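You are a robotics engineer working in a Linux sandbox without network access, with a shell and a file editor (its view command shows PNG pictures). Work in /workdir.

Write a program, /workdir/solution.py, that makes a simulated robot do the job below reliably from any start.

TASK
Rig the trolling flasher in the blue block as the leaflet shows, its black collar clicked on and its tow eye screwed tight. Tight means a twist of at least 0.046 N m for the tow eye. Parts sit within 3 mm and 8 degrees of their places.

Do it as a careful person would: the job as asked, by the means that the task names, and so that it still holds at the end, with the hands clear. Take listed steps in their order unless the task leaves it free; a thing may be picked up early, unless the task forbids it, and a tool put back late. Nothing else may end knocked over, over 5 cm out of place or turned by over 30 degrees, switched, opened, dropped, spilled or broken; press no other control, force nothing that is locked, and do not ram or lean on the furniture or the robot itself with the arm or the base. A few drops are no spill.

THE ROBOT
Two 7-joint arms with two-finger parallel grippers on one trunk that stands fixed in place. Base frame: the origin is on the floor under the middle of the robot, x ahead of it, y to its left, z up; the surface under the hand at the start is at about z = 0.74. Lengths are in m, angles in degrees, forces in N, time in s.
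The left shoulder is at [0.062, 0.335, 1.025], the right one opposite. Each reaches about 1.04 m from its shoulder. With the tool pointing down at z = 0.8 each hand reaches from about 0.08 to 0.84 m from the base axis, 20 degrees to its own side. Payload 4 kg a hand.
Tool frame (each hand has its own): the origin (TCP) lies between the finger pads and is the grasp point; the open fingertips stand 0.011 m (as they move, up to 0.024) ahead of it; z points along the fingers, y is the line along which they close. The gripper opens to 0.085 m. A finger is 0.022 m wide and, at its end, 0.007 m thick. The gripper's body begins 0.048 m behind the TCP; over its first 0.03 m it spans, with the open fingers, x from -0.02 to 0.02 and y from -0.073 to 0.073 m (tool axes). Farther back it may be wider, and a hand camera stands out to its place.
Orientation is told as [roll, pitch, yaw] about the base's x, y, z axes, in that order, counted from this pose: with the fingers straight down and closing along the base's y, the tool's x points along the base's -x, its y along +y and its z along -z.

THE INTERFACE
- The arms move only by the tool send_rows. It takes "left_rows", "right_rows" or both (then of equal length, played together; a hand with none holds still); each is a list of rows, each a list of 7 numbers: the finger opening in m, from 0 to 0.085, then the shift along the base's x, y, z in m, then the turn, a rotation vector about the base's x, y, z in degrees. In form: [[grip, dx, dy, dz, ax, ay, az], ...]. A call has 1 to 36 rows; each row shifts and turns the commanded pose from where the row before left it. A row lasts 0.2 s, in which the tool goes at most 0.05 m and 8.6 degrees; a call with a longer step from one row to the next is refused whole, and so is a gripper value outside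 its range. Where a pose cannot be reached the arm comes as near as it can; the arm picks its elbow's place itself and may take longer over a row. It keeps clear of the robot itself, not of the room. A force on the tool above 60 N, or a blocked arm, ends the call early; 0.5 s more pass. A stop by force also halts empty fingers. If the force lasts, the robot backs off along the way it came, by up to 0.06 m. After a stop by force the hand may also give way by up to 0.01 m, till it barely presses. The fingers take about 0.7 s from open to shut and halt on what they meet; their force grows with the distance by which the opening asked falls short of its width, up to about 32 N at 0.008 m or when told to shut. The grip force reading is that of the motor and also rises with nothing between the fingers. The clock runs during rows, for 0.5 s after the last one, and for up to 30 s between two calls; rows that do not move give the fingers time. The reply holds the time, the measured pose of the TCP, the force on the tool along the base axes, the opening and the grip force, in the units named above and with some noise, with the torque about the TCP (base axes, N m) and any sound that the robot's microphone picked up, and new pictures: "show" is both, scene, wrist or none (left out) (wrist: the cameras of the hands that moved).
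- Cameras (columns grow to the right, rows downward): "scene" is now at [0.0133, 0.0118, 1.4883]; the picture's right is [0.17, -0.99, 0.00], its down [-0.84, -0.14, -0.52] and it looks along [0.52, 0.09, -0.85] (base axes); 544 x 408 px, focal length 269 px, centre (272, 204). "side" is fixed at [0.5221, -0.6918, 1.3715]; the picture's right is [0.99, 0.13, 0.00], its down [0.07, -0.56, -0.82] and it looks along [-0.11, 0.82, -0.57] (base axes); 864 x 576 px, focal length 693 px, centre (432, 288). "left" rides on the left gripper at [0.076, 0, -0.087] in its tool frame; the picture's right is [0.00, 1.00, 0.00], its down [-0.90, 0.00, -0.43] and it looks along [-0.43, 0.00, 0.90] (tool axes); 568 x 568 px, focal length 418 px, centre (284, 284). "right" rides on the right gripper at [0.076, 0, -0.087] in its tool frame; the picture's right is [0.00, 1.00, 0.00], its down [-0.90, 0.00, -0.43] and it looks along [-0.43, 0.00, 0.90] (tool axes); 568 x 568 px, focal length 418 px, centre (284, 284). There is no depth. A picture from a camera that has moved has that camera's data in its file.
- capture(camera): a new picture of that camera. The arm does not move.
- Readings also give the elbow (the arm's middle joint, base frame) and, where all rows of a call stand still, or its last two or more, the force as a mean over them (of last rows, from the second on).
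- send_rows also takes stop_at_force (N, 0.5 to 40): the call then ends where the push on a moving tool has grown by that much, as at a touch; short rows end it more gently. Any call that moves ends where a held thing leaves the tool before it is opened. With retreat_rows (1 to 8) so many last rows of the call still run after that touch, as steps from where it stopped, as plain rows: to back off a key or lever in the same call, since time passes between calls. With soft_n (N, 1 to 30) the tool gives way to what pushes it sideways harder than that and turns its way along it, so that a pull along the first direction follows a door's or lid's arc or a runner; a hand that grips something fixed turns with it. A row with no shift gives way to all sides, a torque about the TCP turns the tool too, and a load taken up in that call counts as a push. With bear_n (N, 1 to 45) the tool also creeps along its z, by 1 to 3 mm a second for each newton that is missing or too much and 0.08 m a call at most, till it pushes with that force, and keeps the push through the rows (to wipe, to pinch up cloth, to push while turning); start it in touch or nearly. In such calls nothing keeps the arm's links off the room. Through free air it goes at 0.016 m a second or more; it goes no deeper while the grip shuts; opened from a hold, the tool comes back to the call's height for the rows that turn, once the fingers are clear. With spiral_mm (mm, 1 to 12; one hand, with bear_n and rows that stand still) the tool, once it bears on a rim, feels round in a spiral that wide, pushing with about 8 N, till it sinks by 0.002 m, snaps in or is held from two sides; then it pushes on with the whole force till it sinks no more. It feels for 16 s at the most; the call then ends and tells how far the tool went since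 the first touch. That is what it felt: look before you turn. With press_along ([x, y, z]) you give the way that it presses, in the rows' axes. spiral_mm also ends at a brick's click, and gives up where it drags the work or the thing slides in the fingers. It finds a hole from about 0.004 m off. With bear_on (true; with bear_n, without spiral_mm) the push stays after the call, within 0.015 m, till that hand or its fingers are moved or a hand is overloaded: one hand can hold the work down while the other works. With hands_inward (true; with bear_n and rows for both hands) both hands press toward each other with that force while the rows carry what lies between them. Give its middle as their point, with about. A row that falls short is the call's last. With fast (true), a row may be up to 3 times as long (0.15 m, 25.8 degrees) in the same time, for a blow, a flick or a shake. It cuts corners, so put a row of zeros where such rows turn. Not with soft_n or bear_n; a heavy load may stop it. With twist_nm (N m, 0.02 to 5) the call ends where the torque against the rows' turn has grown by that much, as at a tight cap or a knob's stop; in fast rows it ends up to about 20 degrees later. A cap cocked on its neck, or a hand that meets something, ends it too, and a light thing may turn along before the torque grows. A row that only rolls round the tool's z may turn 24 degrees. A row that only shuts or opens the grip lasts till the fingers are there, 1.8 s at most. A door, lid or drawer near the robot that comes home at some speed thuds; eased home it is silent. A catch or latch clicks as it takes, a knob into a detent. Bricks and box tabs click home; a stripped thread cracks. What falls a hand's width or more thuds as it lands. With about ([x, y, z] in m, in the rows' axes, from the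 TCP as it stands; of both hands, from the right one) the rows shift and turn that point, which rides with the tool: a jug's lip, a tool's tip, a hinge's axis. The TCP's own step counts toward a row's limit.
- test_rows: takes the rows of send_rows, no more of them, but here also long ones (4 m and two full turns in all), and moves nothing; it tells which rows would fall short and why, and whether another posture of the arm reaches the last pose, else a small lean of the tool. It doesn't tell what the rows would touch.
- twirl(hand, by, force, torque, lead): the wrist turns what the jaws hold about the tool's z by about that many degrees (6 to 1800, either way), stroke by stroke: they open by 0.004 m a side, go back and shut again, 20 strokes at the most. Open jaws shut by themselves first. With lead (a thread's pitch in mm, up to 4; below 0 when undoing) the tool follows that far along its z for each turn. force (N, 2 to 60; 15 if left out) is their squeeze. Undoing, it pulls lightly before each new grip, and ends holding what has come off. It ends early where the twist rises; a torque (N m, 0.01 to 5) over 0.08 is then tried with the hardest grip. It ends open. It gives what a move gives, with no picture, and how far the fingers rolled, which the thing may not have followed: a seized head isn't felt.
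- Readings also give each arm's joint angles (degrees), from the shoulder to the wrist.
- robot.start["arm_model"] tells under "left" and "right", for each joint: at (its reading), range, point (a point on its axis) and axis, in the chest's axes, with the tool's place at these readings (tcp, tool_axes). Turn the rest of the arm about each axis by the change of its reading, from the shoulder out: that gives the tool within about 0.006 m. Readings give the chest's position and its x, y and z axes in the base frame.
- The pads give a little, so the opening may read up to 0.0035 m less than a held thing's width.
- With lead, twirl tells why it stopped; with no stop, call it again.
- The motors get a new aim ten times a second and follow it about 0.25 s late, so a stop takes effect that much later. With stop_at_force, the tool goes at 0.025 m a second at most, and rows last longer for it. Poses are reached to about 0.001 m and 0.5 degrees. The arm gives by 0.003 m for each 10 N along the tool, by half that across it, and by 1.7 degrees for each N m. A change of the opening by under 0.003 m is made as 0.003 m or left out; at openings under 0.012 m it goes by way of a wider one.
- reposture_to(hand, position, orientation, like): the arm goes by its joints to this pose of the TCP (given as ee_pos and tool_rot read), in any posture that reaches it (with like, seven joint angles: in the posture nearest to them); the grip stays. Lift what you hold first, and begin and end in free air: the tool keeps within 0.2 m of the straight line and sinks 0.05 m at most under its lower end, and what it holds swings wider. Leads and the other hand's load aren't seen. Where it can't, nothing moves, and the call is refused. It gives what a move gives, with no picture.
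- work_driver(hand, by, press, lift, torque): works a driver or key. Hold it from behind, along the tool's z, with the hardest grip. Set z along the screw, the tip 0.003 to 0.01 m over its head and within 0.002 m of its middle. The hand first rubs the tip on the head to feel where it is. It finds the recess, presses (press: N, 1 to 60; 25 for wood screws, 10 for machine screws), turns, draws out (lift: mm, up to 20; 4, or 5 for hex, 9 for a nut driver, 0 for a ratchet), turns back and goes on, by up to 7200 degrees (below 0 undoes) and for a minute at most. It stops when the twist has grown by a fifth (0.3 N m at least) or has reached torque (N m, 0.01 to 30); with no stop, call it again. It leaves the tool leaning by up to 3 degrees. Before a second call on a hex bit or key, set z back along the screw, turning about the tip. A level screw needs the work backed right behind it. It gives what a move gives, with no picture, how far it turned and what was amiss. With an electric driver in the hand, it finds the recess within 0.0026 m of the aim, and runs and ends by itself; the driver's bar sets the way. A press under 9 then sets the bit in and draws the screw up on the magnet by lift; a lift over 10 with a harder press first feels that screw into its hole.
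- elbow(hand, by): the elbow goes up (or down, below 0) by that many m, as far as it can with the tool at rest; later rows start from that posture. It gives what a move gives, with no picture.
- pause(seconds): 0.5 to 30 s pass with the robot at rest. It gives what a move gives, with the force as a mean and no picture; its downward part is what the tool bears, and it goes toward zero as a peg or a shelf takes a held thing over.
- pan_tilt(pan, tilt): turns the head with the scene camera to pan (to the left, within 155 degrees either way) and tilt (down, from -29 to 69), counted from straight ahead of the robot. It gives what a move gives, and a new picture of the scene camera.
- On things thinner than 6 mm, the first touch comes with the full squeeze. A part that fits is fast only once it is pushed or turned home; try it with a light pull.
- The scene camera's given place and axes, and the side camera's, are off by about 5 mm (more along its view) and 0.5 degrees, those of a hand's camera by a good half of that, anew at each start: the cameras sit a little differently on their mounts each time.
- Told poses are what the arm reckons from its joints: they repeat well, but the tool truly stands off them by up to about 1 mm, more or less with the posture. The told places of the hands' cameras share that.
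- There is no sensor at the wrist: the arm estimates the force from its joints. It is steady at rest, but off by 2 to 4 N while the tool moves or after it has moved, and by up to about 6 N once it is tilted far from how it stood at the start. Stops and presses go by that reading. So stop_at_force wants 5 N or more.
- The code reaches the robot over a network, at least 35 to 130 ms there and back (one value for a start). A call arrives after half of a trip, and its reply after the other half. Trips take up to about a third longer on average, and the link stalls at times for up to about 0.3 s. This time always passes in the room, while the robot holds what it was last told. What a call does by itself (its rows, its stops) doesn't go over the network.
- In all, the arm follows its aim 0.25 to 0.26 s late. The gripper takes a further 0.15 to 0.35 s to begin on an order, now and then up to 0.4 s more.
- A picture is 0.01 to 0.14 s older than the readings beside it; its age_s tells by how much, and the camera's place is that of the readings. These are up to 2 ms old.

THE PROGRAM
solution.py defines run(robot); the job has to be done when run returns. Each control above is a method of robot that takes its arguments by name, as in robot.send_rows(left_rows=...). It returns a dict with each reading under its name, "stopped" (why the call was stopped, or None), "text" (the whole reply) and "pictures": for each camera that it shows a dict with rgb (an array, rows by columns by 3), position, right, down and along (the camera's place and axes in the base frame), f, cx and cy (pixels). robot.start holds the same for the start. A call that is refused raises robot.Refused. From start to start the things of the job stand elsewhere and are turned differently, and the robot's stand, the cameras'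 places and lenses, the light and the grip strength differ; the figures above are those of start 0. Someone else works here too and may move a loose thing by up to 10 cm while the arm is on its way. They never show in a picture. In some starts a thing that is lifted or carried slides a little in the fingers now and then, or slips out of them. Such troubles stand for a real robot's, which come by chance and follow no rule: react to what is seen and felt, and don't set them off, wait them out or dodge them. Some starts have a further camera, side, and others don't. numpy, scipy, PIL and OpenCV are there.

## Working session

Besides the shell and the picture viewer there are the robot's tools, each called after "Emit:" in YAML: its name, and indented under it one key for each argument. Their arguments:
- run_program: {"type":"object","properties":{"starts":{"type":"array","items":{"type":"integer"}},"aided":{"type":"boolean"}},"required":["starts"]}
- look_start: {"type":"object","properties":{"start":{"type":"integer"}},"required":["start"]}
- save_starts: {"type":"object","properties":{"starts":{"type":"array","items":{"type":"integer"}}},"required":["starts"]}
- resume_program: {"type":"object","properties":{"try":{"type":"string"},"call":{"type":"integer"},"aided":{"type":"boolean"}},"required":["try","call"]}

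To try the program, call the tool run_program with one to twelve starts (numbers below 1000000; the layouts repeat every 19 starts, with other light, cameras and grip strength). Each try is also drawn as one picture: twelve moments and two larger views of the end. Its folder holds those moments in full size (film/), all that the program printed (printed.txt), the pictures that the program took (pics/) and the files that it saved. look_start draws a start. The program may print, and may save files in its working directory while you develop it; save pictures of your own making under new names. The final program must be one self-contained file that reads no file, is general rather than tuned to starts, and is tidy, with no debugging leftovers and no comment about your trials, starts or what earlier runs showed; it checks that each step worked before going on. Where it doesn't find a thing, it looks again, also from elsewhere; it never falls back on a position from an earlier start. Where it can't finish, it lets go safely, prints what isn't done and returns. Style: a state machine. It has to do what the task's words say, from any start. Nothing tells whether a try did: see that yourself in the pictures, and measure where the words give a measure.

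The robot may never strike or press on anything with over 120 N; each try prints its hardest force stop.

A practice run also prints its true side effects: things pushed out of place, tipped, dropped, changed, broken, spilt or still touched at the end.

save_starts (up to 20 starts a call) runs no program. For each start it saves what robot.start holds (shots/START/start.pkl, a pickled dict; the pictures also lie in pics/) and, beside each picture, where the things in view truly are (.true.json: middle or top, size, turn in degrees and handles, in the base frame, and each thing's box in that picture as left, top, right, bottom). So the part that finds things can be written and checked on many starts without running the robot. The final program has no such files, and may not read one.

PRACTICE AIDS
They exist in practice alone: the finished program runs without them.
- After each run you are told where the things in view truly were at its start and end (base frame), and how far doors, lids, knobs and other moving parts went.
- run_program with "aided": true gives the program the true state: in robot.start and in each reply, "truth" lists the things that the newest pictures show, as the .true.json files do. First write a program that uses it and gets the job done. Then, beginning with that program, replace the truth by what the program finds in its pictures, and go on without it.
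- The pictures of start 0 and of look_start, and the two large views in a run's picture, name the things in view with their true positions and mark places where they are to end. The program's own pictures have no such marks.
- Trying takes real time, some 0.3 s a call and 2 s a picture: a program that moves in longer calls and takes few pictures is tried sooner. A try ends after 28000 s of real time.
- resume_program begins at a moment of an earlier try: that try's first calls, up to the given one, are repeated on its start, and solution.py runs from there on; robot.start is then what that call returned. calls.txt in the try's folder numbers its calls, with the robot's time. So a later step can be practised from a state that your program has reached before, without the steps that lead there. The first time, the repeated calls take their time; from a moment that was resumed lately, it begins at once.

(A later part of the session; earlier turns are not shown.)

```bash
cd /workdir; cat src/a_geom.py src/b_arm.py
```

```text
"""Rigs the trolling flasher in the blue block, in the order of its leaflet."""
import contextlib
import copy
import itertools

import cv2
import numpy as np
from scipy.spatial.transform import Rotation

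MM = 0.001
UP = np.array([0.0, 0.0, 1.0])
FINGERS_DOWN = np.diag([-1.0, 1.0, -1.0])
TABLE_Z, BOARD_Z = 0.74, 0.758
QUARTER = np.array([[0.0, 1.0], [-1.0, 0.0]])


class Trouble(Exception):
    """A step did not work out."""


# ---------------------------------------------------------------- geometry

def unit(v):
    v = np.asarray(v, float)
    return v / np.maximum(np.linalg.norm(v, axis=-1, keepdims=True), 1e-12)


def norm(v):
    return np.linalg.norm(v, axis=-1)


def turn(rotvec):
    """Rotation matrix of a rotation vector in radians."""
    x, y, z = rotvec
    angle = np.sqrt(x * x + y * y + z * z) + 1e-15
    k = np.array([[0, -z, y], [z, 0, -x], [-y, x, 0]]) / angle
    return np.eye(3) + np.sin(angle) * k + (1 - np.cos(angle)) * k @ k


def rotvec(R):
    return Rotation.from_matrix(R).as_rotvec()


def spin(degrees):
    return turn(UP * np.radians(degrees))


def heading(degrees):
    return spin(degrees)[:, 0]


def azimuth(v):
    return np.degrees(np.arctan2(v[1], v[0]))


def wrap(degrees, period=360.0):
    return (degrees + period / 2) % period - period / 2


def lean(axis):
    """Angle between an axis and the vertical, in degrees."""
    return np.degrees(np.arccos(np.clip(axis[2], -1, 1)))


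def angle_between(A, B):
    """How far two sets of axes are turned from each other, in degrees."""
    return np.degrees(np.arccos(np.clip((np.sum(A * B) - 1) / 2, -1, 1)))


def swing(a, b):
    """Shortest rotation that takes direction a to direction b."""
    a, b = unit(a), unit(b)
    normal = np.cross(a, b)
    if norm(normal) < 1e-9:
        normal = np.cross(a, [0.6, 0.8, 0.0] if abs(a[2]) > 0.5 else UP) * 1e-9
    return turn(unit(normal) * np.arctan2(norm(normal), a @ b))


def hand(az, tilt):
    """Tool axes with the camera side toward az; tilt swings the fingers that way, camera on top."""
    return spin(az) @ turn([0, -np.radians(tilt), 0]) @ np.diag([1.0, -1.0, -1.0])


def hand_angles(R):
    az = azimuth(R[:, 1]) + 90
    return wrap(az), np.degrees(np.arctan2(R[:, 2] @ heading(az), -R[2, 2]))


def at_height(p, z):
    return np.array([p[0], p[1], z])


class Pose:
    """Place and axes of a frame."""

    def __init__(self, p=(0, 0, 0), R=None):
        self.p = np.array(p, float)
        self.R = np.eye(3) if R is None else np.array(R, float)

    def __call__(self, points):
        return np.asarray(points) @ self.R.T + self.p

    def __matmul__(self, other):
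        return Pose(self(other.p), self.R @ other.R)

    def local(self, points):
        return (np.asarray(points) - self.p) @ self.R

    def inverse(self):
        return Pose(-self.p @ self.R, self.R.T)

    def shifted(self, by):
        return Pose(self.p + by, self.R)

    def nudged(self, x):
        return Pose(self.p + x[:3], turn(x[3:]) @ self.R)

    @property
    def axis(self):
        return self.R[:, 2]

    @property
    def yaw(self):
        return azimuth(self.R[:, 0])


# ---------------------------------------------------------------- pictures

def sample(img, uv):
    shape = uv.shape[:-1]
    flat = uv.reshape(shape[0], -1, 2).astype(np.float32)
    got = cv2.remap(img, flat[..., 0], flat[..., 1], cv2.INTER_LINEAR, borderMode=cv2.BORDER_REPLICATE)
    return got.reshape(*shape, -1)


def segment(a, b, count):
    """Points along a straight edge, and its direction at each."""
    a, b = np.array(a, float), np.array(b, float)
    return a + (np.arange(count)[:, None] + 0.5) / count * (b - a), np.tile(unit(b - a), (count, 1))


def stack(pieces):
    return tuple(np.concatenate(column) for column in zip(*pieces))


def refine(residuals, x, sigma, rounds=2, prior=None):
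    """Gauss-Newton steps on residuals(x), with a prior of spread sigma."""
    x, sigma = np.array(x, float), np.asarray(sigma, float)
    prior = np.zeros(len(x)) if prior is None else prior
    for _ in range(rounds):
        r = residuals(x)
        J = np.array([(residuals(x + step) - r) * 100 for step in np.diag(sigma) / 100]).T
        x -= sigma * np.linalg.solve(J.T @ J + np.eye(len(x)), J.T @ r + (x - prior) / sigma)
    return x


class View:
    """A picture with the pose of its camera (axes: right, down, along)."""

    def __init__(self, picture, camera, tool=None, opening=0.085):
        self.rgb = np.asarray(picture["rgb"])[..., :3]
        self.camera, self.tool, self.opening, self.bench = camera, tool, opening, None
        self.f = picture["f"]
        self.centre = np.array([picture["cx"], picture["cy"]]) - 0.5
        self.size = np.array(self.rgb.shape[1::-1])
        self.img = cv2.GaussianBlur((self.rgb.astype(np.float32) / 255) ** 0.6, (0, 0), 0.7)
        self.covered = finger_mask(self) if tool else np.zeros(self.rgb.shape[:2], np.uint8)

    def in_hand(self):
        """The same picture, with its camera given in the tool frame."""
        view = copy.copy(self)
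        view.camera, view.tool = self.tool.inverse() @ self.camera, Pose()
        return view

    def project(self, points):
        q = self.camera.local(points)
        return q[..., :2] / np.maximum(q[..., 2:], 1e-3) * self.f + self.centre

    def contains(self, uv, margin=3):
        return np.all((uv >= margin) & (uv < self.size - margin), axis=-1)

    def rays(self, uv):
        xy = (np.asarray(uv, float) - self.centre) / self.f
        return np.concatenate([xy, np.ones_like(xy[..., :1])], -1) @ self.camera.R.T

    def hit(self, uv, z):
        """Where pixels lie in the level plane at height z."""
        d = self.rays(uv)
        return self.camera.p + d * (z - self.camera.p[2]) / d[..., 2:]

    def outline(self, points, tangents):
        """Pixels of edge points, and the edges' normals there."""
        uv = self.project(points)
        return uv, unit(self.project(points + 1e-4 * tangents) - uv) @ QUARTER

    def contrast(self, uv, normals, reach, sign=None):
        """Edge strength along the normals, in steps of half a pixel."""
        steps = np.arange(-reach - 1, reach + 1.01, 0.5)
        line = uv[:, None] + steps[None, :, None] * normals[:, None]
        side = 1.5 * (normals @ QUARTER)[:, None]
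        profile = (sample(self.img, line - side) + sample(self.img, line) + sample(self.img, line + side)) / 3
        slope = profile[:, 2:] - profile[:, :-2]
        strength = norm(slope)
        if sign is not None:
            signed = np.maximum(0, slope.sum(2) * sign[:, None] / np.sqrt(3))
            strength = np.where(sign[:, None] == 0, strength, signed)
        return steps[1:-1], strength

    def nearest_edges(self, uv, normals, reach, sign=None):
        """Offset and strength of the best edge near each pixel."""
        steps, g = self.contrast(uv, normals, reach, sign)
        peak = (g[:, 1:-1] >= g[:, :-2]) & (g[:, 1:-1] > g[:, 2:])
        merit = peak * np.sqrt(g[:, 1:-1]) * np.exp(-0.5 * (steps[1:-1] / reach) ** 2)
        k, i = merit.argmax(1) + 1, np.arange(len(uv))
        a, b, c = g[i, k - 1], g[i, k], g[i, k + 1]
        offset = steps[k] + 0.5 * np.clip(0.5 * (a - c) / np.minimum(a - 2 * b + c, -1e-6), -0.5, 0.5)
        return offset, b * (merit.max(1) > 0)


# ---------------------------------------------------------------- the hand

CAMERA_MOUNT = Pose([0.0762, 0, -0.0867], np.array([[0, 1, 0], [-0.9023, 0, -0.4311], [-0.4311, 0, 0.9023]]).T)
PAD_HALF, PAD_LENGTH, OPEN = 11 * MM, 37.5 * MM, 0.085


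def fingertip(opening):
    """How far the fingertips stand ahead of the TCP."""
    return np.sqrt(57.15 ** 2 - (opening / MM / 2 - 5.3) ** 2) * MM - 32.9 * MM


def pad_edges():
    """Edges of the open pads in the tool frame, with the way to their brighter side."""
    face, tip = 42.6, 10.4
    lines = [((11, face + 1.35, -25), (11, face + 1.35, 5), 14, (0, 1, 0)),
             ((11, face + 6.45, -25), (11, face + 6.45, -8), 8, (0, -1, 0)),
             ((11, face + 2, -27.1), (11, face + 5.5, -27.1), 6, (0, 0, 1)),
             ((-11, face, -25), (-11, face, 5), 14, (0, -1, 0)),
             ((-6, face, tip), (5, face, tip), 8, (0, -1, 0)),
             ((10, face + 1.5, 8.1), (10, face + 5, 8.1), 5, (0, 0, 0))]
    pieces = []
    for mirror in ([1, 1, 1], [1, -1, 1]):
        for a, b, count, bright in lines:
            points, tangents = segment(a, b, count)
            pieces.append((points * mirror * MM, tangents * mirror, np.tile(bright, (count, 1)) * mirror))
    return stack(pieces)


def find_mount(picture):
    """The camera's pose on the hand, from where it sees the open pads; and the share of edges that fit."""
    points, tangents, bright = pad_edges()
    sigma = np.repeat([2.5 * MM, 0.004], 3)
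    view = View(picture, CAMERA_MOUNT)

    def pixels(x):
        view.camera = CAMERA_MOUNT.nudged(x)
        return view.project(points)

    target, normals = view.outline(points, tangents)
    sign = np.sign(np.round(((view.project(points + 1e-4 * bright) - target) * normals).sum(1), 6))
    gray = cv2.GaussianBlur(view.img.mean(2), (0, 0), 1.5)
    slope = np.dstack([cv2.Sobel(gray, -1, 1, 0), cv2.Sobel(gray, -1, 0, 1)]) / 8
    shifts = np.mgrid[-42:43:1.5, -42:43:1.5].reshape(2, -1).T
    for side in np.split(np.arange(len(points)), 2):
        g = (sample(slope, target[side, None] + shifts) * normals[side, None]).sum(2) * sign[side, None]
        target[side] += shifts[np.clip(g, -0.02, 0.02).mean(0).argmax()]
    x = refine(lambda x: (pixels(x) - target).ravel() / 10, np.zeros(6), sigma)
    for reach in (6, 4, 3, 2, 2):
        uv = pixels(x)
        offset, strength = view.nearest_edges(uv, normals, reach, sign)
        target = uv + normals * offset[:, None]
        for _ in range(3):
            miss = ((pixels(x) - target) * normals).sum(1)
            weight = np.clip(strength / 0.02, 0, 1) / np.sqrt(1 + (4 * miss / reach) ** 2) / 0.4
            x = refine(lambda x: ((pixels(x) - target) * normals).sum(1) * weight, x, sigma, 1)
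    return CAMERA_MOUNT.nudged(x), np.mean((abs(miss) < 0.7) & (strength > 0.01))


class Chain:
    """Kinematics of one arm, to tell in advance what it can reach and where its elbow will go."""

    def __init__(self, start, name):
        model = start["arm_model"][name]
        chest = Pose(start["chest position"], np.array(start["chest axes"]).T)
        self.zero, self.limits = np.array(model["at"]), np.array(model["range"])
        self.points, self.axes = chest(model["point"]), unit(np.array(model["axis"]) @ chest.R.T)
        self.tool = chest @ Pose(model["tcp"], Rotation.from_matrix(np.array(model["tool_axes"]).T).as_matrix())
        self.shoulder = self.points[1]

    def forward(self, q):
        """The tool's pose, and a point and the axis of each joint."""
        R, t = np.eye(3), np.zeros(3)
        points, axes = np.zeros((7, 3)), np.zeros((7, 3))
        for i, angle in enumerate(np.radians(q - self.zero)):
            points[i], axes[i] = R @ self.points[i] + t, R @ self.axes[i]
            R = R @ turn(self.axes[i] * angle)
            t = points[i] - R @ self.points[i]
        return Pose(t, R) @ self.tool, points, axes

    def wrist(self, pose):
        """The wrist's place for a tool pose, from the shoulder."""
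        return pose.p - 0.31 * pose.axis - self.shoulder

    def solve(self, q, pose, rounds, free=1.0):
        """The joint angles nearest to q that give a pose, or None."""
        for _ in range(rounds):
            tool, points, axes = self.forward(q)
            error = np.r_[pose.p - tool.p, 0.3 * rotvec(pose.R @ tool.R.T)]
            if norm(error) < 4e-4:
                return q
            J = np.vstack([np.cross(axes, tool.p - points).T, 0.3 * axes.T]) * free
            dq = np.degrees(J.T @ np.linalg.solve(J @ J.T + 2e-5 * np.eye(6), error))
            q = q + dq * min(1, 30 / abs(dq).max())
        return None

    def within(self, q):
        """Whether the joints are off their stops, with the wrist bent the usual way and the upper arm not leaning back."""
        return np.all((q > self.limits[:, 0] + 4) & (q < self.limits[:, 1] - 3)) and q[5] > 8 and q[1] > -20

    def postures(self, pose):
        """Joint angles for a pose, those with the elbow highest first."""
        wrist = self.wrist(pose)
        for swivel in (0, 20, -20, 45, -45) if 0.265 < norm(wrist) < 0.728 else ():
            seed = np.array([azimuth(wrist) * self.axes[0, 2] + 0.7 * swivel, 35, swivel, 100, 0, 50, 0])
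            q = self.solve(seed, pose, 25, np.arange(7) != 2)
            if q is not None and wrap(q[5]) < 0:
                q = self.solve(q * [1, 1, 1, 1, 1, -1, 1] + [0, 0, 0, 0, 180, 0, 180], pose, 6)
            if q is not None and self.within(wrap(q)):
                yield wrap(q)

    def follow(self, q, poses):
        """The joint angles along a path of small steps; None if it meets a stop or whips the arm round."""
        track = []
        for pose in poses:
            last, q = q, self.solve(q, pose, 6)
            if q is None or not self.within(q) or (track and abs(q - last).max() > 13):
                return None
            track.append(q)
        return track

    def hops(self, a, b):
        """Stops on the straight way by the joints from a to b, between which the tool neither swings wide nor sags."""
        places = np.array([self.forward(q)[0].p for q in np.linspace(a, b, 9)])
        swings = norm(places - np.linspace(places[0], places[-1], 9)).max()
        if swings < 0.12 and places[[0, -1], 2].min() - places[:, 2].min() < 0.03 and abs(b - a).max() < 165:
            return [b]
        return self.hops(a, (a + b) / 2) + self.hops((a + b) / 2, b)

    def lifted(self, q, height):
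        """A posture like q with the tool at a height at least, drawn toward the shoulder if that is out of reach."""
        pose = self.forward(q)[0]
        pose = pose.shifted(UP * max(0.0, height - pose.p[2]))
        while norm(self.wrist(pose)) > 0.71:
            pose = pose.shifted(-0.01 * unit(self.wrist(pose) * [1, 1, 0]))
        return self.solve(q, pose, 25)


class Arm:
    """One arm with its gripper and camera. Rows are steps of the commanded pose, which is kept as aim."""

    def __init__(self, robot, name):
        self.robot, self.name = robot, name
        self.chain = Chain(robot.start, name)
        self.mount = CAMERA_MOUNT
        self.load, self.held, self.width = None, None, 0.0
        self.read(robot.start)
        self.aim, self.grip = self.pose, min(OPEN, self.opening)
        self.heard = ""

    def read(self, reply):
        self.reply = reply
        angles = Rotation.from_euler("xyz", reply[self.name + "_tool_rot"], degrees=True)
        self.pose = Pose(reply[self.name + "_ee_pos"], angles.as_matrix() @ FINGERS_DOWN)
        self.opening = reply[self.name + "_opening"]
        self.force = np.array(reply[self.name + "_force"])
        self.joints = np.array(reply[self.name + "_joint angles"])

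    def rows(self, poses, step=0.045, turn_step=8.0):
        rows, last = [], self.aim
        for pose in poses:
            change = np.r_[pose.p - last.p, np.degrees(rotvec(pose.R @ last.R.T))]
            count = int(np.ceil(max(norm(change[:3]) / step, norm(change[3:]) / turn_step, 1e-9)))
            rows += [[self.grip, *map(float, change / count)]] * count
            last = pose
        return rows

    def move(self, *poses, step=0.045, turn_step=8.0, rest=0, show=None, **options):
        """Moves through poses and tells whether it got to the last."""
        rows = self.rows(poses, step, turn_step) + [[self.grip, 0, 0, 0, 0, 0, 0]] * rest
        for first in range(0, len(rows), 36):
            batch = rows[first:first + 36]
            if show and first + 36 >= len(rows):
                options["show"] = show
            self.read(self.robot.send_rows(**{self.name + "_rows": batch}, **options))
            self.heard += self.reply["text"]
            for row in batch:
                self.aim = self.aim.nudged(np.r_[row[1:4], np.radians(row[4:])])
            astray = norm(self.pose.p - self.aim.p) > 6 * MM or norm(rotvec(self.pose.R @ self.aim.R.T)) > 0.04
            if self.reply["stopped"] or astray:
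                self.aim = self.pose
                self.check_load()
                return False
            self.check_load()
        return True

    def check_load(self):
        if self.load and self.opening < max(self.width / 2, self.width - 5 * MM):
            lost, self.load = self.load, None
            raise Trouble("the %s slipped from the fingers" % lost.kind.name)

    def settle(self, pose, point=(0, 0, 0), rise=9 * MM):
        """Comes down to a pose again and again, aiming off till a point of the tool stands where it should."""
        offset = np.zeros(3)
        for _ in range(4):
            aim = pose.shifted(offset)
            self.move(aim.shifted([2 * MM, 2 * MM, rise]), *[aim.shifted(UP * rise * k / 6) for k in (3, 2, 1, 0)], rest=1)
            miss = pose(point) - self.pose(point)
            if norm(miss[:2]) < 0.35 * MM:
                break
            offset += 0.8 * np.clip(miss, -2 * MM, 2 * MM)

    def slide(self, by, step=0.045, **options):
        return self.move(self.aim.shifted(by), step=step, **options)

    def set_grip(self, opening, rest=2):
        self.grip = float(np.clip(opening, 0, OPEN))
        self.move(rest=rest)

    def reposture(self, pose, joints):
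        angles = Rotation.from_matrix(pose.R @ FINGERS_DOWN).as_euler("xyz", degrees=True)
        try:
            self.read(self.robot.reposture_to(hand=self.name, position=pose.p.tolist(), orientation=angles.tolist(),
                                              like=joints.tolist()))
        except self.robot.Refused:
            return False
        self.aim = pose if norm(pose.p - self.pose.p) < 4 * MM else self.pose
        self.check_load()
        return True

    def look(self, *poses, **options):
        """A picture of the hand's camera, taken at rest after the given move."""
        self.move(*poses, rest=2, show="wrist", **options)
        pictures = self.reply["pictures"]
        picture = pictures.get(self.name) or self.robot.capture(camera=self.name)["pictures"][self.name]
        return View(picture, self.pose @ self.mount, self.pose, self.opening)
```

```bash
cd /workdir; cat src/c_shapes.py src/d_world.py
```

```text
# ---------------------------------------------------------------- shapes (sizes in mm)

def circle(count):
    angles = (np.arange(count) + 0.5) * 2 * np.pi / count
    return np.c_[np.cos(angles), np.sin(angles), np.zeros(count)]


def ring_edge(radius, z):
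    out = circle(int(np.clip(radius / MM * 3, 16, 48)))
    return out * radius + UP * z, np.cross(UP, out), out


class Round:
    """A turned, convex piece: (radius, height) from its foot up, round a bore with chamfered mouths."""

    def __init__(self, outline, bore=0.0, mouths=(0.7, 0.7), place=None):
        self.r, self.z = np.array(outline, float).T * MM
        self.bore, self.mouths, self.place = bore * MM, np.array(mouths) * MM, place or Pose()
        r, z = np.r_[0, self.r, 0], np.r_[self.z[0], self.z, self.z[-1]]
        self.normals = unit(np.c_[np.diff(z), -np.diff(r)])
        self.anchors = np.c_[r[:-1], z[:-1]]
        self.corners = np.concatenate([circle(20) * r + UP * z for r, z in zip(self.r, self.z)])

    def edges(self, eye):
        pieces = []
        for k, (r, z) in enumerate(zip(self.r, self.z)):
            points, tangents, out = ring_edge(r, z)
            below, above = (n[0] * (out @ eye - r) + n[1] * (eye[2] - z) > 0 for n in self.normals[k:k + 2])
            keep = below | above if self.normals[k] @ self.normals[k + 1] < 0.5 else below != above
            pieces.append((points[keep], tangents[keep]))
        for k, (nr, nz) in enumerate(self.normals[1:-1]):
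            cosine = (self.r[k] - nz * (eye[2] - self.z[k]) / max(nr, 1e-6)) / max(np.hypot(*eye[:2]), 1e-6)
            for angle in np.arctan2(eye[1], eye[0]) + np.array([1, -1]) * np.arccos(cosine) if abs(cosine) < 1 else ():
                out = np.array([np.cos(angle), np.sin(angle), 0])
                a, b = (out * self.r[j] + UP * self.z[j] for j in (k, k + 1))
                pieces.append(segment(a, b, int(np.clip(norm(b - a) / (1.5 * MM), 1, 40))))
        if self.bore:
            pieces += [ring_edge(self.bore, z)[:2] for z in (self.z[0] + self.mouths[0], self.z[-1] - self.mouths[1])]
        return stack(pieces)

    def holds(self, points):
        r, z = np.hypot(points[..., 0], points[..., 1]), points[..., 2]
        mouth = np.maximum(0, np.maximum(self.z[0] + self.mouths[0] - z, z - self.z[-1] + self.mouths[1]))
        inner = self.bore + mouth + 0.1 * MM if self.bore else -1
        return (z > self.z[0]) & (z < self.z[-1]) & (r > inner) & (r < np.interp(z, self.z, self.r) - 0.15 * MM)

    def draw(self, mask, pixels):
        patch = fill(np.zeros_like(mask), cv2.convexHull(pixels(self.corners)))
        if self.bore > 3 * MM:
            ends = [fill(np.zeros_like(mask), pixels(circle(20) * self.bore + UP * z)) for z in self.z[[0, -1]]]
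            patch &= ~(ends[0] & ends[1])
        mask |= patch

    def cloud(self):
        points = []
        for z in np.linspace(self.z[0], self.z[-1], int((self.z[-1] - self.z[0]) / (5 * MM)) + 2):
            outer = np.interp(z, self.z, self.r)
            for r in np.arange(outer, 0, -8 * MM):
                points.append(circle(int(r / MM * 1.3) + 3) * r + UP * z)
        return np.concatenate(points)


class Rod(Round):
    """A stretch of the shaft; only its two sides count as edges."""

    def __init__(self, low, high):
        super().__init__([(1.95, low), (1.95, high)])

    def edges(self, eye):
        side, count = unit(np.cross(UP, eye)) * self.r[0], int(np.clip((self.z[1] - self.z[0]) / (2 * MM), 8, 50))
        return stack([segment(way + UP * self.z[0], way + UP * self.z[1], count) for way in (side, -side)])


class Box:
    def __init__(self, low, high, place=None):
        self.low, self.high, self.place = np.array(low) * MM, np.array(high) * MM, place or Pose()
        self.corners = np.array([np.where([i & 1, i & 2, i & 4], self.high, self.low) for i in range(8)])

    def edges(self, eye):
        pairs = [(self.corners[i], self.corners[i | bit]) for bit in (1, 2, 4) for i in range(8) if not i & bit]
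        return stack([segment(a, b, int(np.clip(norm(b - a) / (2.5 * MM), 2, 16))) for a, b in pairs])

    def holds(self, points):
        return np.all((points > self.low + 0.1 * MM) & (points < self.high - 0.1 * MM), axis=-1)

    def draw(self, mask, pixels):
        fill(mask, cv2.convexHull(pixels(self.corners)))

    def cloud(self):
        axes = [np.linspace(a, b, int((b - a) / (6 * MM)) + 2) for a, b in zip(self.low, self.high)]
        grid = np.stack(np.meshgrid(*axes), -1).reshape(-1, 3)
        return grid[~self.holds(grid)]


class Sheet:
    """A thin flat piece, given by its rim and a round hole."""

    def __init__(self, rim, place=None, bore=0.0):
        self.corners, self.place, self.bore = np.c_[rim, np.zeros(len(rim))] * MM, place or Pose(), bore * MM

    def edges(self, eye):
        pairs = zip(self.corners, np.roll(self.corners, -1, 0))
        rim = [segment(a, b, max(1, round(norm(b - a) / (3 * MM)))) for a, b in pairs]
        return stack(rim + [ring_edge(self.bore, 0)[:2]] * (self.bore > 0))

    def holds(self, points):
        return np.zeros(points.shape[:-1], bool)

    def draw(self, mask, pixels):
        fill(mask, pixels(self.corners))

    def cloud(self):
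        low, high = self.corners.min(0), self.corners.max(0)
        step = max(5 * MM, norm(high - low) / 30)
        grid = np.mgrid[low[0]:high[0]:step, low[1]:high[1]:step, 0:1].reshape(3, -1).T
        rim = (self.corners[:, :2] / MM).astype(np.float32)
        inside = np.array([cv2.pointPolygonTest(rim, tuple(point[:2] / MM), True) > 1 for point in grid])
        return np.concatenate([self.edges(None)[0][::2], grid[inside & (norm(grid) > self.bore)]])


def fill(mask, polygon):
    return cv2.fillPoly(mask, [np.round(np.reshape(polygon, (-1, 2)) * 16).astype(np.int32)], 1, shift=4)


class Shape:
    """A thing made of pieces; its z is its axis, counted from its foot."""

    SIGHT_STEPS = np.array([0.5, 1, 1.7, 2.6, 3.8, 5.5, 8, 11, 15, 19, 24, 30, 38, 48]) * MM

    def __init__(self, *pieces, face=None):
        self.pieces, self.face = pieces, face
        self.corners = np.concatenate([piece.place(piece.corners) for piece in pieces])
        self.cloud = np.concatenate([piece.place(piece.cloud()) for piece in pieces])
        self.height = self.corners[:, 2].max()
        self.middle = UP * self.height / 2
        self.radius = norm(self.corners - self.middle).max()

    def showing(self, R):
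        """What shows of it: of a mirror-bright part that stands, its top face alone."""
        return self.face if self.face and lean(R[:, 2]) < 20 else self

    def edges(self, eye):
        """Edge points that can be seen from eye, and their directions."""
        found = []
        for piece in self.pieces:
            points, tangents = piece.edges(piece.place.local(eye))
            found.append((piece.place(points), tangents @ piece.place.R.T))
        points, tangents = stack(found)
        sight = unit(eye - points)
        line = points[:, None] + self.SIGHT_STEPS[:, None] * sight[:, None]
        hidden = np.any([piece.holds(piece.place.local(line)).any(1) for piece in self.pieces], axis=0)
        keep = ~hidden & (abs((sight * tangents).sum(1)) < 0.995)
        return points[keep], tangents[keep]

    def draw(self, view, pose, mask=None, corner=(0, 0)):
        mask = np.zeros(view.size[::-1], np.uint8) if mask is None else mask
        for piece in self.pieces:
            frame = pose @ piece.place
            piece.draw(mask, lambda points: (view.project(frame(points)) - corner).astype(np.float32))
        return mask

    def raised(self, height):
        """Its pieces, moved up along its axis."""
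        pieces = [copy.copy(piece) for piece in self.pieces]
        for piece in pieces:
            piece.place = piece.place.shifted(UP * height)
        return pieces

    def resting(self, R, xy, floor):
        """The pose with these axes whose middle is over xy and that touches the floor."""
        return Pose(at_height(xy - R @ self.middle, floor - (self.corners @ R[2]).min()), R)


def star_rim():
    arc = np.radians(np.linspace(-40.9, 40.9, 15))
    side = np.c_[91.3 - 61 * np.cos(arc), 61 * np.sin(arc)]
    return np.concatenate([side @ spin(angle)[:2, :2].T for angle in (0, 90, 180, 270)])


def leaf_rim():
    z = np.linspace(0, 80, 17)
    half = np.sqrt(59.4 ** 2 - (z - 40) ** 2) - 43.9
    return np.r_[np.c_[half, z], np.c_[-half, z][-2:0:-1]]


ON_EDGE = turn([np.pi / 2, 0, 0])
BORE = 2.35
BEAD = Shape(Round([(4.4, 0), (5.9, 1.5), (6.5, 3.8), (6.5, 6.2), (5.9, 8.5), (4.4, 10)], BORE))
KEEL = Shape(Round([(7, 0), (9, 2.2), (9, 13.8), (7, 16)], BORE))
BUSH = Shape(Round([(12.5, 0), (13, 0.5), (13, 7.2), (12.2, 8)], BORE, (0.7, 0)),
             Round([(7.2, 8), (7.2, 17), (6.3, 18)], BORE, (0, 0.7)))
COLLAR = Shape(Round([(12.4, 0), (13, 0.6), (13, 6.9), (12.4, 7.5)], 7.5, (0.5, 0.5)))
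CARRIER = Shape(Round([(7.5, 0), (7.5, 33.3), (6.8, 34)], BORE),
                *[Box((7, -3.35, 0), (35.5, 3.35, 21), Pose(R=spin(angle))) for angle in (0, 90, 180, 270)])
TUBE = Shape(Round([(5, 0), (5.5, 0.5), (5.5, 50.3), (5, 50.8)], BORE))
HOOD = Shape(Round([(31, 0), (31, 8.3), (30.3, 9)], BORE, (0.7, 0)), Round([(7.8, 9), (7.8, 18.3), (7.1, 19)], BORE, (0, 0.7)))
CONE = Shape(Round([(9.5, 0), (10, 0.5), (10, 6), (5.5, 15)], BORE), face=Shape(Round([(5.5, 13), (5.5, 15)], BORE)))
EYE = Shape(Round([(6, 0), (6.4, 2.5), (6.4, 9.5), (3.5, 11.8)]),
            Round([(5.7, -1), (6.4, -0.4), (6.4, 0.4), (5.7, 1)], 4.4, (0, 0), Pose([0, 0, 17 * MM], ON_EDGE)))
STAR = Shape(Sheet(star_rim(), Pose(UP * 0.8 * MM), bore=22.3))
LEAF = Shape(Sheet(leaf_rim(), Pose(R=ON_EDGE)))
SHAFT = Shape(Box((-5.7, -2, 0), (5.7, 2, 22)), Round([(5, 22), (5, 25)]), Rod(25, 223))
BLOCK = Shape(Box((-50, -35, 0), (50, 35, 22)))
EASEL = Pose(R=turn([0, np.radians(-68), 0]))
LEAFLET = Shape(Sheet([(0, -210), (60, -210), (60, 210), (0, 210)], EASEL))
BOARD = Shape(Box((-150, -380, -18), (150, 380, 0)))

# What belongs to a thing and stays when it is taken, in that thing's frame.
STANDS = {
    LEAFLET: Shape(*[Sheet([(-3, y), (305, y), (305, y + 115), (-3, y + 115)], EASEL) for y in range(-230, 230, 115)]),
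    BLOCK: Shape(*[Box((near, -24, 0), (near + 12, 24, 8), Pose(R=spin(90 * k))) for k, near in enumerate((50, 35, 50, 35))]),
    SHAFT: Shape(*[Box((top, -half, z - 6), (14, half, z + 6)) for top, half in ((2, 15), (-7, 5)) for z in (94, 164)]),
    STAR: Shape(Round([(14, -20), (14, 0)]), Round([(7, 0), (7, 8)])),
    LEAF: Shape(Box((-16, -22.5, -6), (16, 22.5, 0)), Box((-14, -4, 0), (14, 4, 16)))}


def hand_boxes(opening):
    """The hand as boxes in the tool frame: pads, fingers, links, body, camera and wrist."""
    face, tip = opening / 2 / MM, fingertip(opening) / MM
    sided = [((-11, face, tip - 37.5), (11, face + 6.5, tip)),
             ((-8, face + 6, tip - 22), (8, face + 13, tip - 2)),
             ((-14, face + 1, tip - 50), (14, face + 20, tip - 22)),
             ((-20, min(face, 8), -62), (20, face / 2 + 46, tip - 47))]
    boxes = sided + [((a[0], -b[1], a[2]), (b[0], -a[1], b[2])) for a, b in sided]
    boxes += [((-20, -73, -105), (20, 73, -52)), ((-38, -42, -150), (38, 42, -100)), ((-56, -20, -123), (-34, 20, -84)),
              ((60, -18, -118), (99, 18, -83)), ((30, -48, -172), (84, 48, -135)), ((-46, -46, -260), (46, 46, -150)),
              ((-75, -75, -385), (75, 75, -260))]
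    return np.array(boxes) * MM


def finger_mask(view):
    """The pixels of a hand's picture that its own fingers cover."""
    mask = np.zeros(view.size[::-1], np.uint8)
    for low, high in hand_boxes(view.opening)[:9]:
        fill(mask, cv2.convexHull(view.project(view.tool(Box(low / MM, high / MM).corners)).astype(np.float32)))
    return cv2.dilate(mask, np.ones((5, 5), np.uint8))


# ---------------------------------------------------------------- fitting shapes to pictures

def seen_edges(shape, pose, view):
    points, tangents = shape.edges(pose.local(view.camera.p))
    uv, normals = view.outline(pose(points), tangents @ pose.R.T)
    keep = view.contains(uv, 6)
    if view.bench:
        keep &= (pose(points)[:, 2] > BOARD_Z - 3 * MM) | (view.bench.inset(view.hit(uv, BOARD_Z)) < -0.5 * MM)
    pixel = np.round(uv[keep]).astype(int)
    keep[keep] = view.covered[pixel[:, 1], pixel[:, 0]] == 0
    return points[keep], uv[keep], normals[keep]


def fit(shape, pose, views, shift, tilt, reaches=(6, 4, 3, 2, 2), prior=None, pivot=None):
    """Fits a shape's edges to pictures; shift (m) and tilt (degrees) say how far it may be off the prior.

    Gives the pose and the share of its edges that were found.
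    """
    prior = prior or pose
    pivot = shape.middle if pivot is None else pivot
    sigma = np.r_[np.broadcast_to(shift, 3), np.radians(np.broadcast_to(tilt, 3))]
    base = Pose(prior(pivot), prior.R)
    x = np.r_[pose(pivot) - base.p, rotvec(pose.R @ prior.R.T)]
    share = 0.0

    def placed(x):
        return base.nudged(x) @ Pose(-pivot)

    for reach in reaches:
        marks = []
        for view in views:
            points, uv, normals = seen_edges(shape, placed(x), view)
            if len(points) > 3:
                offset, strength = view.nearest_edges(uv, normals, reach)
                marks.append((view, points, uv + normals * offset[:, None], normals, strength))
        if not marks:
            return pose, 0.0

        def misses(x):
            now = placed(x)
            return np.concatenate([((view.project(now(points)) - target) * normals).sum(1)
                                   for view, points, target, normals, _ in marks])

        strength = np.concatenate([mark[4] for mark in marks])
        for _ in range(2):
            weight = np.clip(strength / 0.04, 0, 1) / np.sqrt(1 + (3 * misses(x) / reach) ** 2) / 1.2
            x = refine(lambda x: misses(x) * weight, x, sigma, 1)
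        share = np.mean(np.clip(strength / 0.025, 0, 1) * np.exp(-0.5 * (misses(x) / 0.9) ** 2))
    return placed(x), share


def best_move(shape, pose, views, moves, pivot=None):
    """Tries a grid spanned by two small moves (shift and turn), and gives the pose with the most contrast at its edges."""
    pivot = shape.middle if pivot is None else pivot

    def moved(u):
        return Pose(pose(pivot), pose.R).nudged(np.asarray(u) @ moves) @ Pose(-pivot)

    seen = []
    for view in views:
        points, uv, normals = seen_edges(shape, pose, view)
        if len(points) > 5:
            flow = np.stack([view.project(moved(u)(points)) - view.project(moved(-u)(points)) for u in np.eye(2)], 1) / 2
            seen.append((view, uv, normals, flow))
    if not seen:
        return pose
    count = int(np.clip(max(norm(flow).max() for *_, flow in seen), 3, 45))
    grid = np.mgrid[-count:count + 1, -count:count + 1].reshape(2, -1).T / count
    grid = grid[norm(grid) <= 1]
    merit = 0
    for view, uv, normals, flow in seen:
        spots = uv[:, None] + grid @ flow
        g = norm(sample(view.img, spots + normals[:, None]) - sample(view.img, spots - normals[:, None]))
        merit = merit + np.sqrt(np.minimum(g, 0.15)).mean(0)
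    return moved(grid[(merit * (1 - 0.08 * norm(grid) ** 2)).argmax()])


def shifts(*ways):
    return np.c_[ways, np.zeros((len(ways), 3))]


LEVEL = np.eye(3)[:2]


# ---------------------------------------------------------------- the kit and the bench

WALLS = np.array([0.42, 0.57])  # how far behind and left of the board's middle the arms may go
THREAD_TILT = 52


class Kind:
    """A sort of part. It is gripped where it is width wide, at height hold; the pads reach dip below that.

    On the shaft it sinks over the part below and takes up rise. Let go with a lean under rock, it falls on its foot;
    knocked over, it leans by lying. Its stand holds it at height perch over the board. A fit of sure finds it.
    """

    def __init__(self, name, shape, colour, width=0, hold=0, dip=0, rise=None, sink=0, spins=range(0, 360, 15),
                 tilt=THREAD_TILT, rock=24, lying=90, perch=0, sure=0.45):
        self.name, self.shape, self.colour, self.spins, self.tilt = name, shape, colour, spins, tilt
        self.width, self.hold, self.dip, self.sink, self.perch = np.array([width, hold, dip, sink, perch]) * MM
        self.rise = shape.height - self.sink if rise is None else rise * MM
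        self.rock, self.lying, self.sure = rock, lying, sure
        self.reversible = shape in (BEAD, KEEL, COLLAR, TUBE)


# In the order in which they are looked for: the plainest first.
KINDS = {kind.name: kind for kind in [
    Kind("leaflet", LEAFLET, "paper", sure=0.3),
    Kind("block", BLOCK, "blue"),
    Kind("leaf hood", HOOD, "orange", 15.6, 14.5, 4.6, sink=5.4, rock=42),
    Kind("leaf carrier", CARRIER, "orange", 15, 28, 6, rock=40),
    Kind("red bead", BEAD, "red", 13, 5, 4.3),
    Kind("green bead", BEAD, "green", 13, 5, 4.3, sure=0.57),
    Kind("disc star", STAR, "grey", 61, 0.6, 6, rise=1.2, spins=(0, 90, 180, 270), perch=21),
    Kind("shaft", SHAFT, "grey", 4, 46, 11, spins=(0, 180), tilt=58, perch=8.3),
    Kind("star bush", BUSH, "white", 26, 4.5, 3.7, rise=8.2, rock=40, lying=121),
    Kind("collar", COLLAR, "black", 26, 4.2, 3.2, rise=8.4, rock=42),
    Kind("keel weight", KEEL, "grey", 18, 8, 7),
    Kind("core tube", TUBE, "white", 11, 12, 9, rock=6),
    Kind("leaf", LEAF, "grey", 1.2, 70, 8, rise=0, spins=(0,), tilt=-8, perch=6, sure=0.32),
    Kind("tow eye", EYE, "brass", 12.8, 7, 4, tilt=0),
    Kind("nose cone", CONE, "grey", 20, 3.6, 2.9, rock=34, lying=116)]}


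class Body:
    def __init__(self, shape, pose):
        self.shape, self.pose = shape, pose

    @property
    def middle(self):
        return self.pose(self.shape.middle)

    @property
    def cloud(self):
        return self.pose(self.shape.cloud)


class Thing(Body):
    def __init__(self, kind, pose):
        super().__init__(kind.shape, pose)
        self.kind, self.slot, self.measured = kind, None, False

    @property
    def stands(self):
        return self.shape is SHAFT or lean(self.pose.axis) < 42

    @property
    def way_off(self):
        """The direction in which the fingers come to it and lift it."""
        return self.pose.axis if lean(self.pose.axis) < 42 else UP

    def ends(self):
        """Its pose, and the one with the other end up if that is all the same."""
        reverse = Pose(UP * self.shape.height, np.diag([1.0, -1.0, -1.0]))
        return [self.pose, self.pose @ reverse][:1 + self.kind.reversible]


def box_gaps(boxes, points):
    """Least distance from points to boxes; below zero inside."""
    if not len(points):
        return 1.0
    q = np.maximum(boxes[:, None, 0] - points, points - boxes[:, None, 1])
    return (norm(np.maximum(q, 0)) + np.minimum(q.max(2), 0)).min()


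def box_corners(boxes):
    choice = np.array([[i & 1, i & 2, i & 4] for i in range(8)]) > 0
    return np.where(choice, boxes[:, None, 1], boxes[:, None, 0]).reshape(-1, 3)


class Bench:
    """The board on the table with the fixtures, the loose parts and the rig."""

    def __init__(self, board):
        self.board, self.half = board, BOARD.corners.max(0)[:2]
        self.fixtures, self.loose, self.rig = [], [], []
        self.rim = board(Sheet(np.array([[-1, -1], [1, -1], [1, 1], [-1, 1]]) * self.half / MM).edges(None)[0])

    def inset(self, points):
        """How far inside the board's edge points lie."""
        return (self.half - abs(self.board.local(points)[..., :2])).min(-1)

    def floor(self, points):
        return np.where(self.inset(points) > 0, BOARD_Z, TABLE_Z)

    def rim_near(self, thing):
        """The board's edge, where it rises above a thing's foot."""
        return self.rim if self.floor(thing.middle) < BOARD_Z else self.rim[:0]

    def bodies(self, *but):
        return [body for body in self.fixtures + self.loose + self.rig if body not in but]

    def cloud(self, *but):
        return np.concatenate([body.cloud for body in self.bodies(*but)])

    def room(self, tool, boxes, cloud):
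        """The gap between a hand and the nearest point of a cloud, up to 50 mm."""
        corners = tool(box_corners(boxes))
        near = np.all((cloud > corners.min(0) - 0.05) & (cloud < corners.max(0) + 0.05), axis=1)
        return min(0.05, box_gaps(boxes, tool.local(cloud[near])))

    def headroom(self, tool, boxes):
        """The gap between a hand and the board or table."""
        corners = tool(box_corners(boxes))
        return min((corners[:, 2] - self.floor(corners)).min(), self.room(tool, boxes, self.rim))


def pinch_point(width, dip, tilt, x=None):
    """The point between the pads that the lowest corner of a tilted hand passes by dip; x may set it to one side."""
    sine, cosine = np.sin(np.radians(tilt)), np.cos(np.radians(tilt))
    if x is None:
        x = -max(0.0, PAD_HALF - dip / (abs(sine) + cosine)) * np.clip(tilt / 25, -1, 1)
    back = (dip - PAD_HALF * abs(sine) - x * sine) / cosine
    return np.array([x, 0, fingertip(width) - back])


def upright_tilt(axis):
    """The tilt of the hand that stands up an axis given in the tool frame."""
    return np.degrees(np.arctan2(axis[0], -axis[2]))


def pinching(point, R, pinch):
    """The tool pose with axes R that has its pinch point at point."""
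    return Pose(point - R @ pinch, R)


def blend(a, b, share):
    return Pose(a.p + share * (b.p - a.p), turn(share * rotvec(b.R @ a.R.T)) @ a.R)


def spread(poses, step=0.015):
    """Poses at small steps along a path."""
    dense = []
    for a, b in zip(poses, poses[1:]):
        count = int(max(norm(b.p - a.p), 0.15 * norm(rotvec(b.R @ a.R.T))) / step) + 1
        dense += [blend(a, b, k / count) for k in range(count)]
    return dense + [poses[-1]]
```

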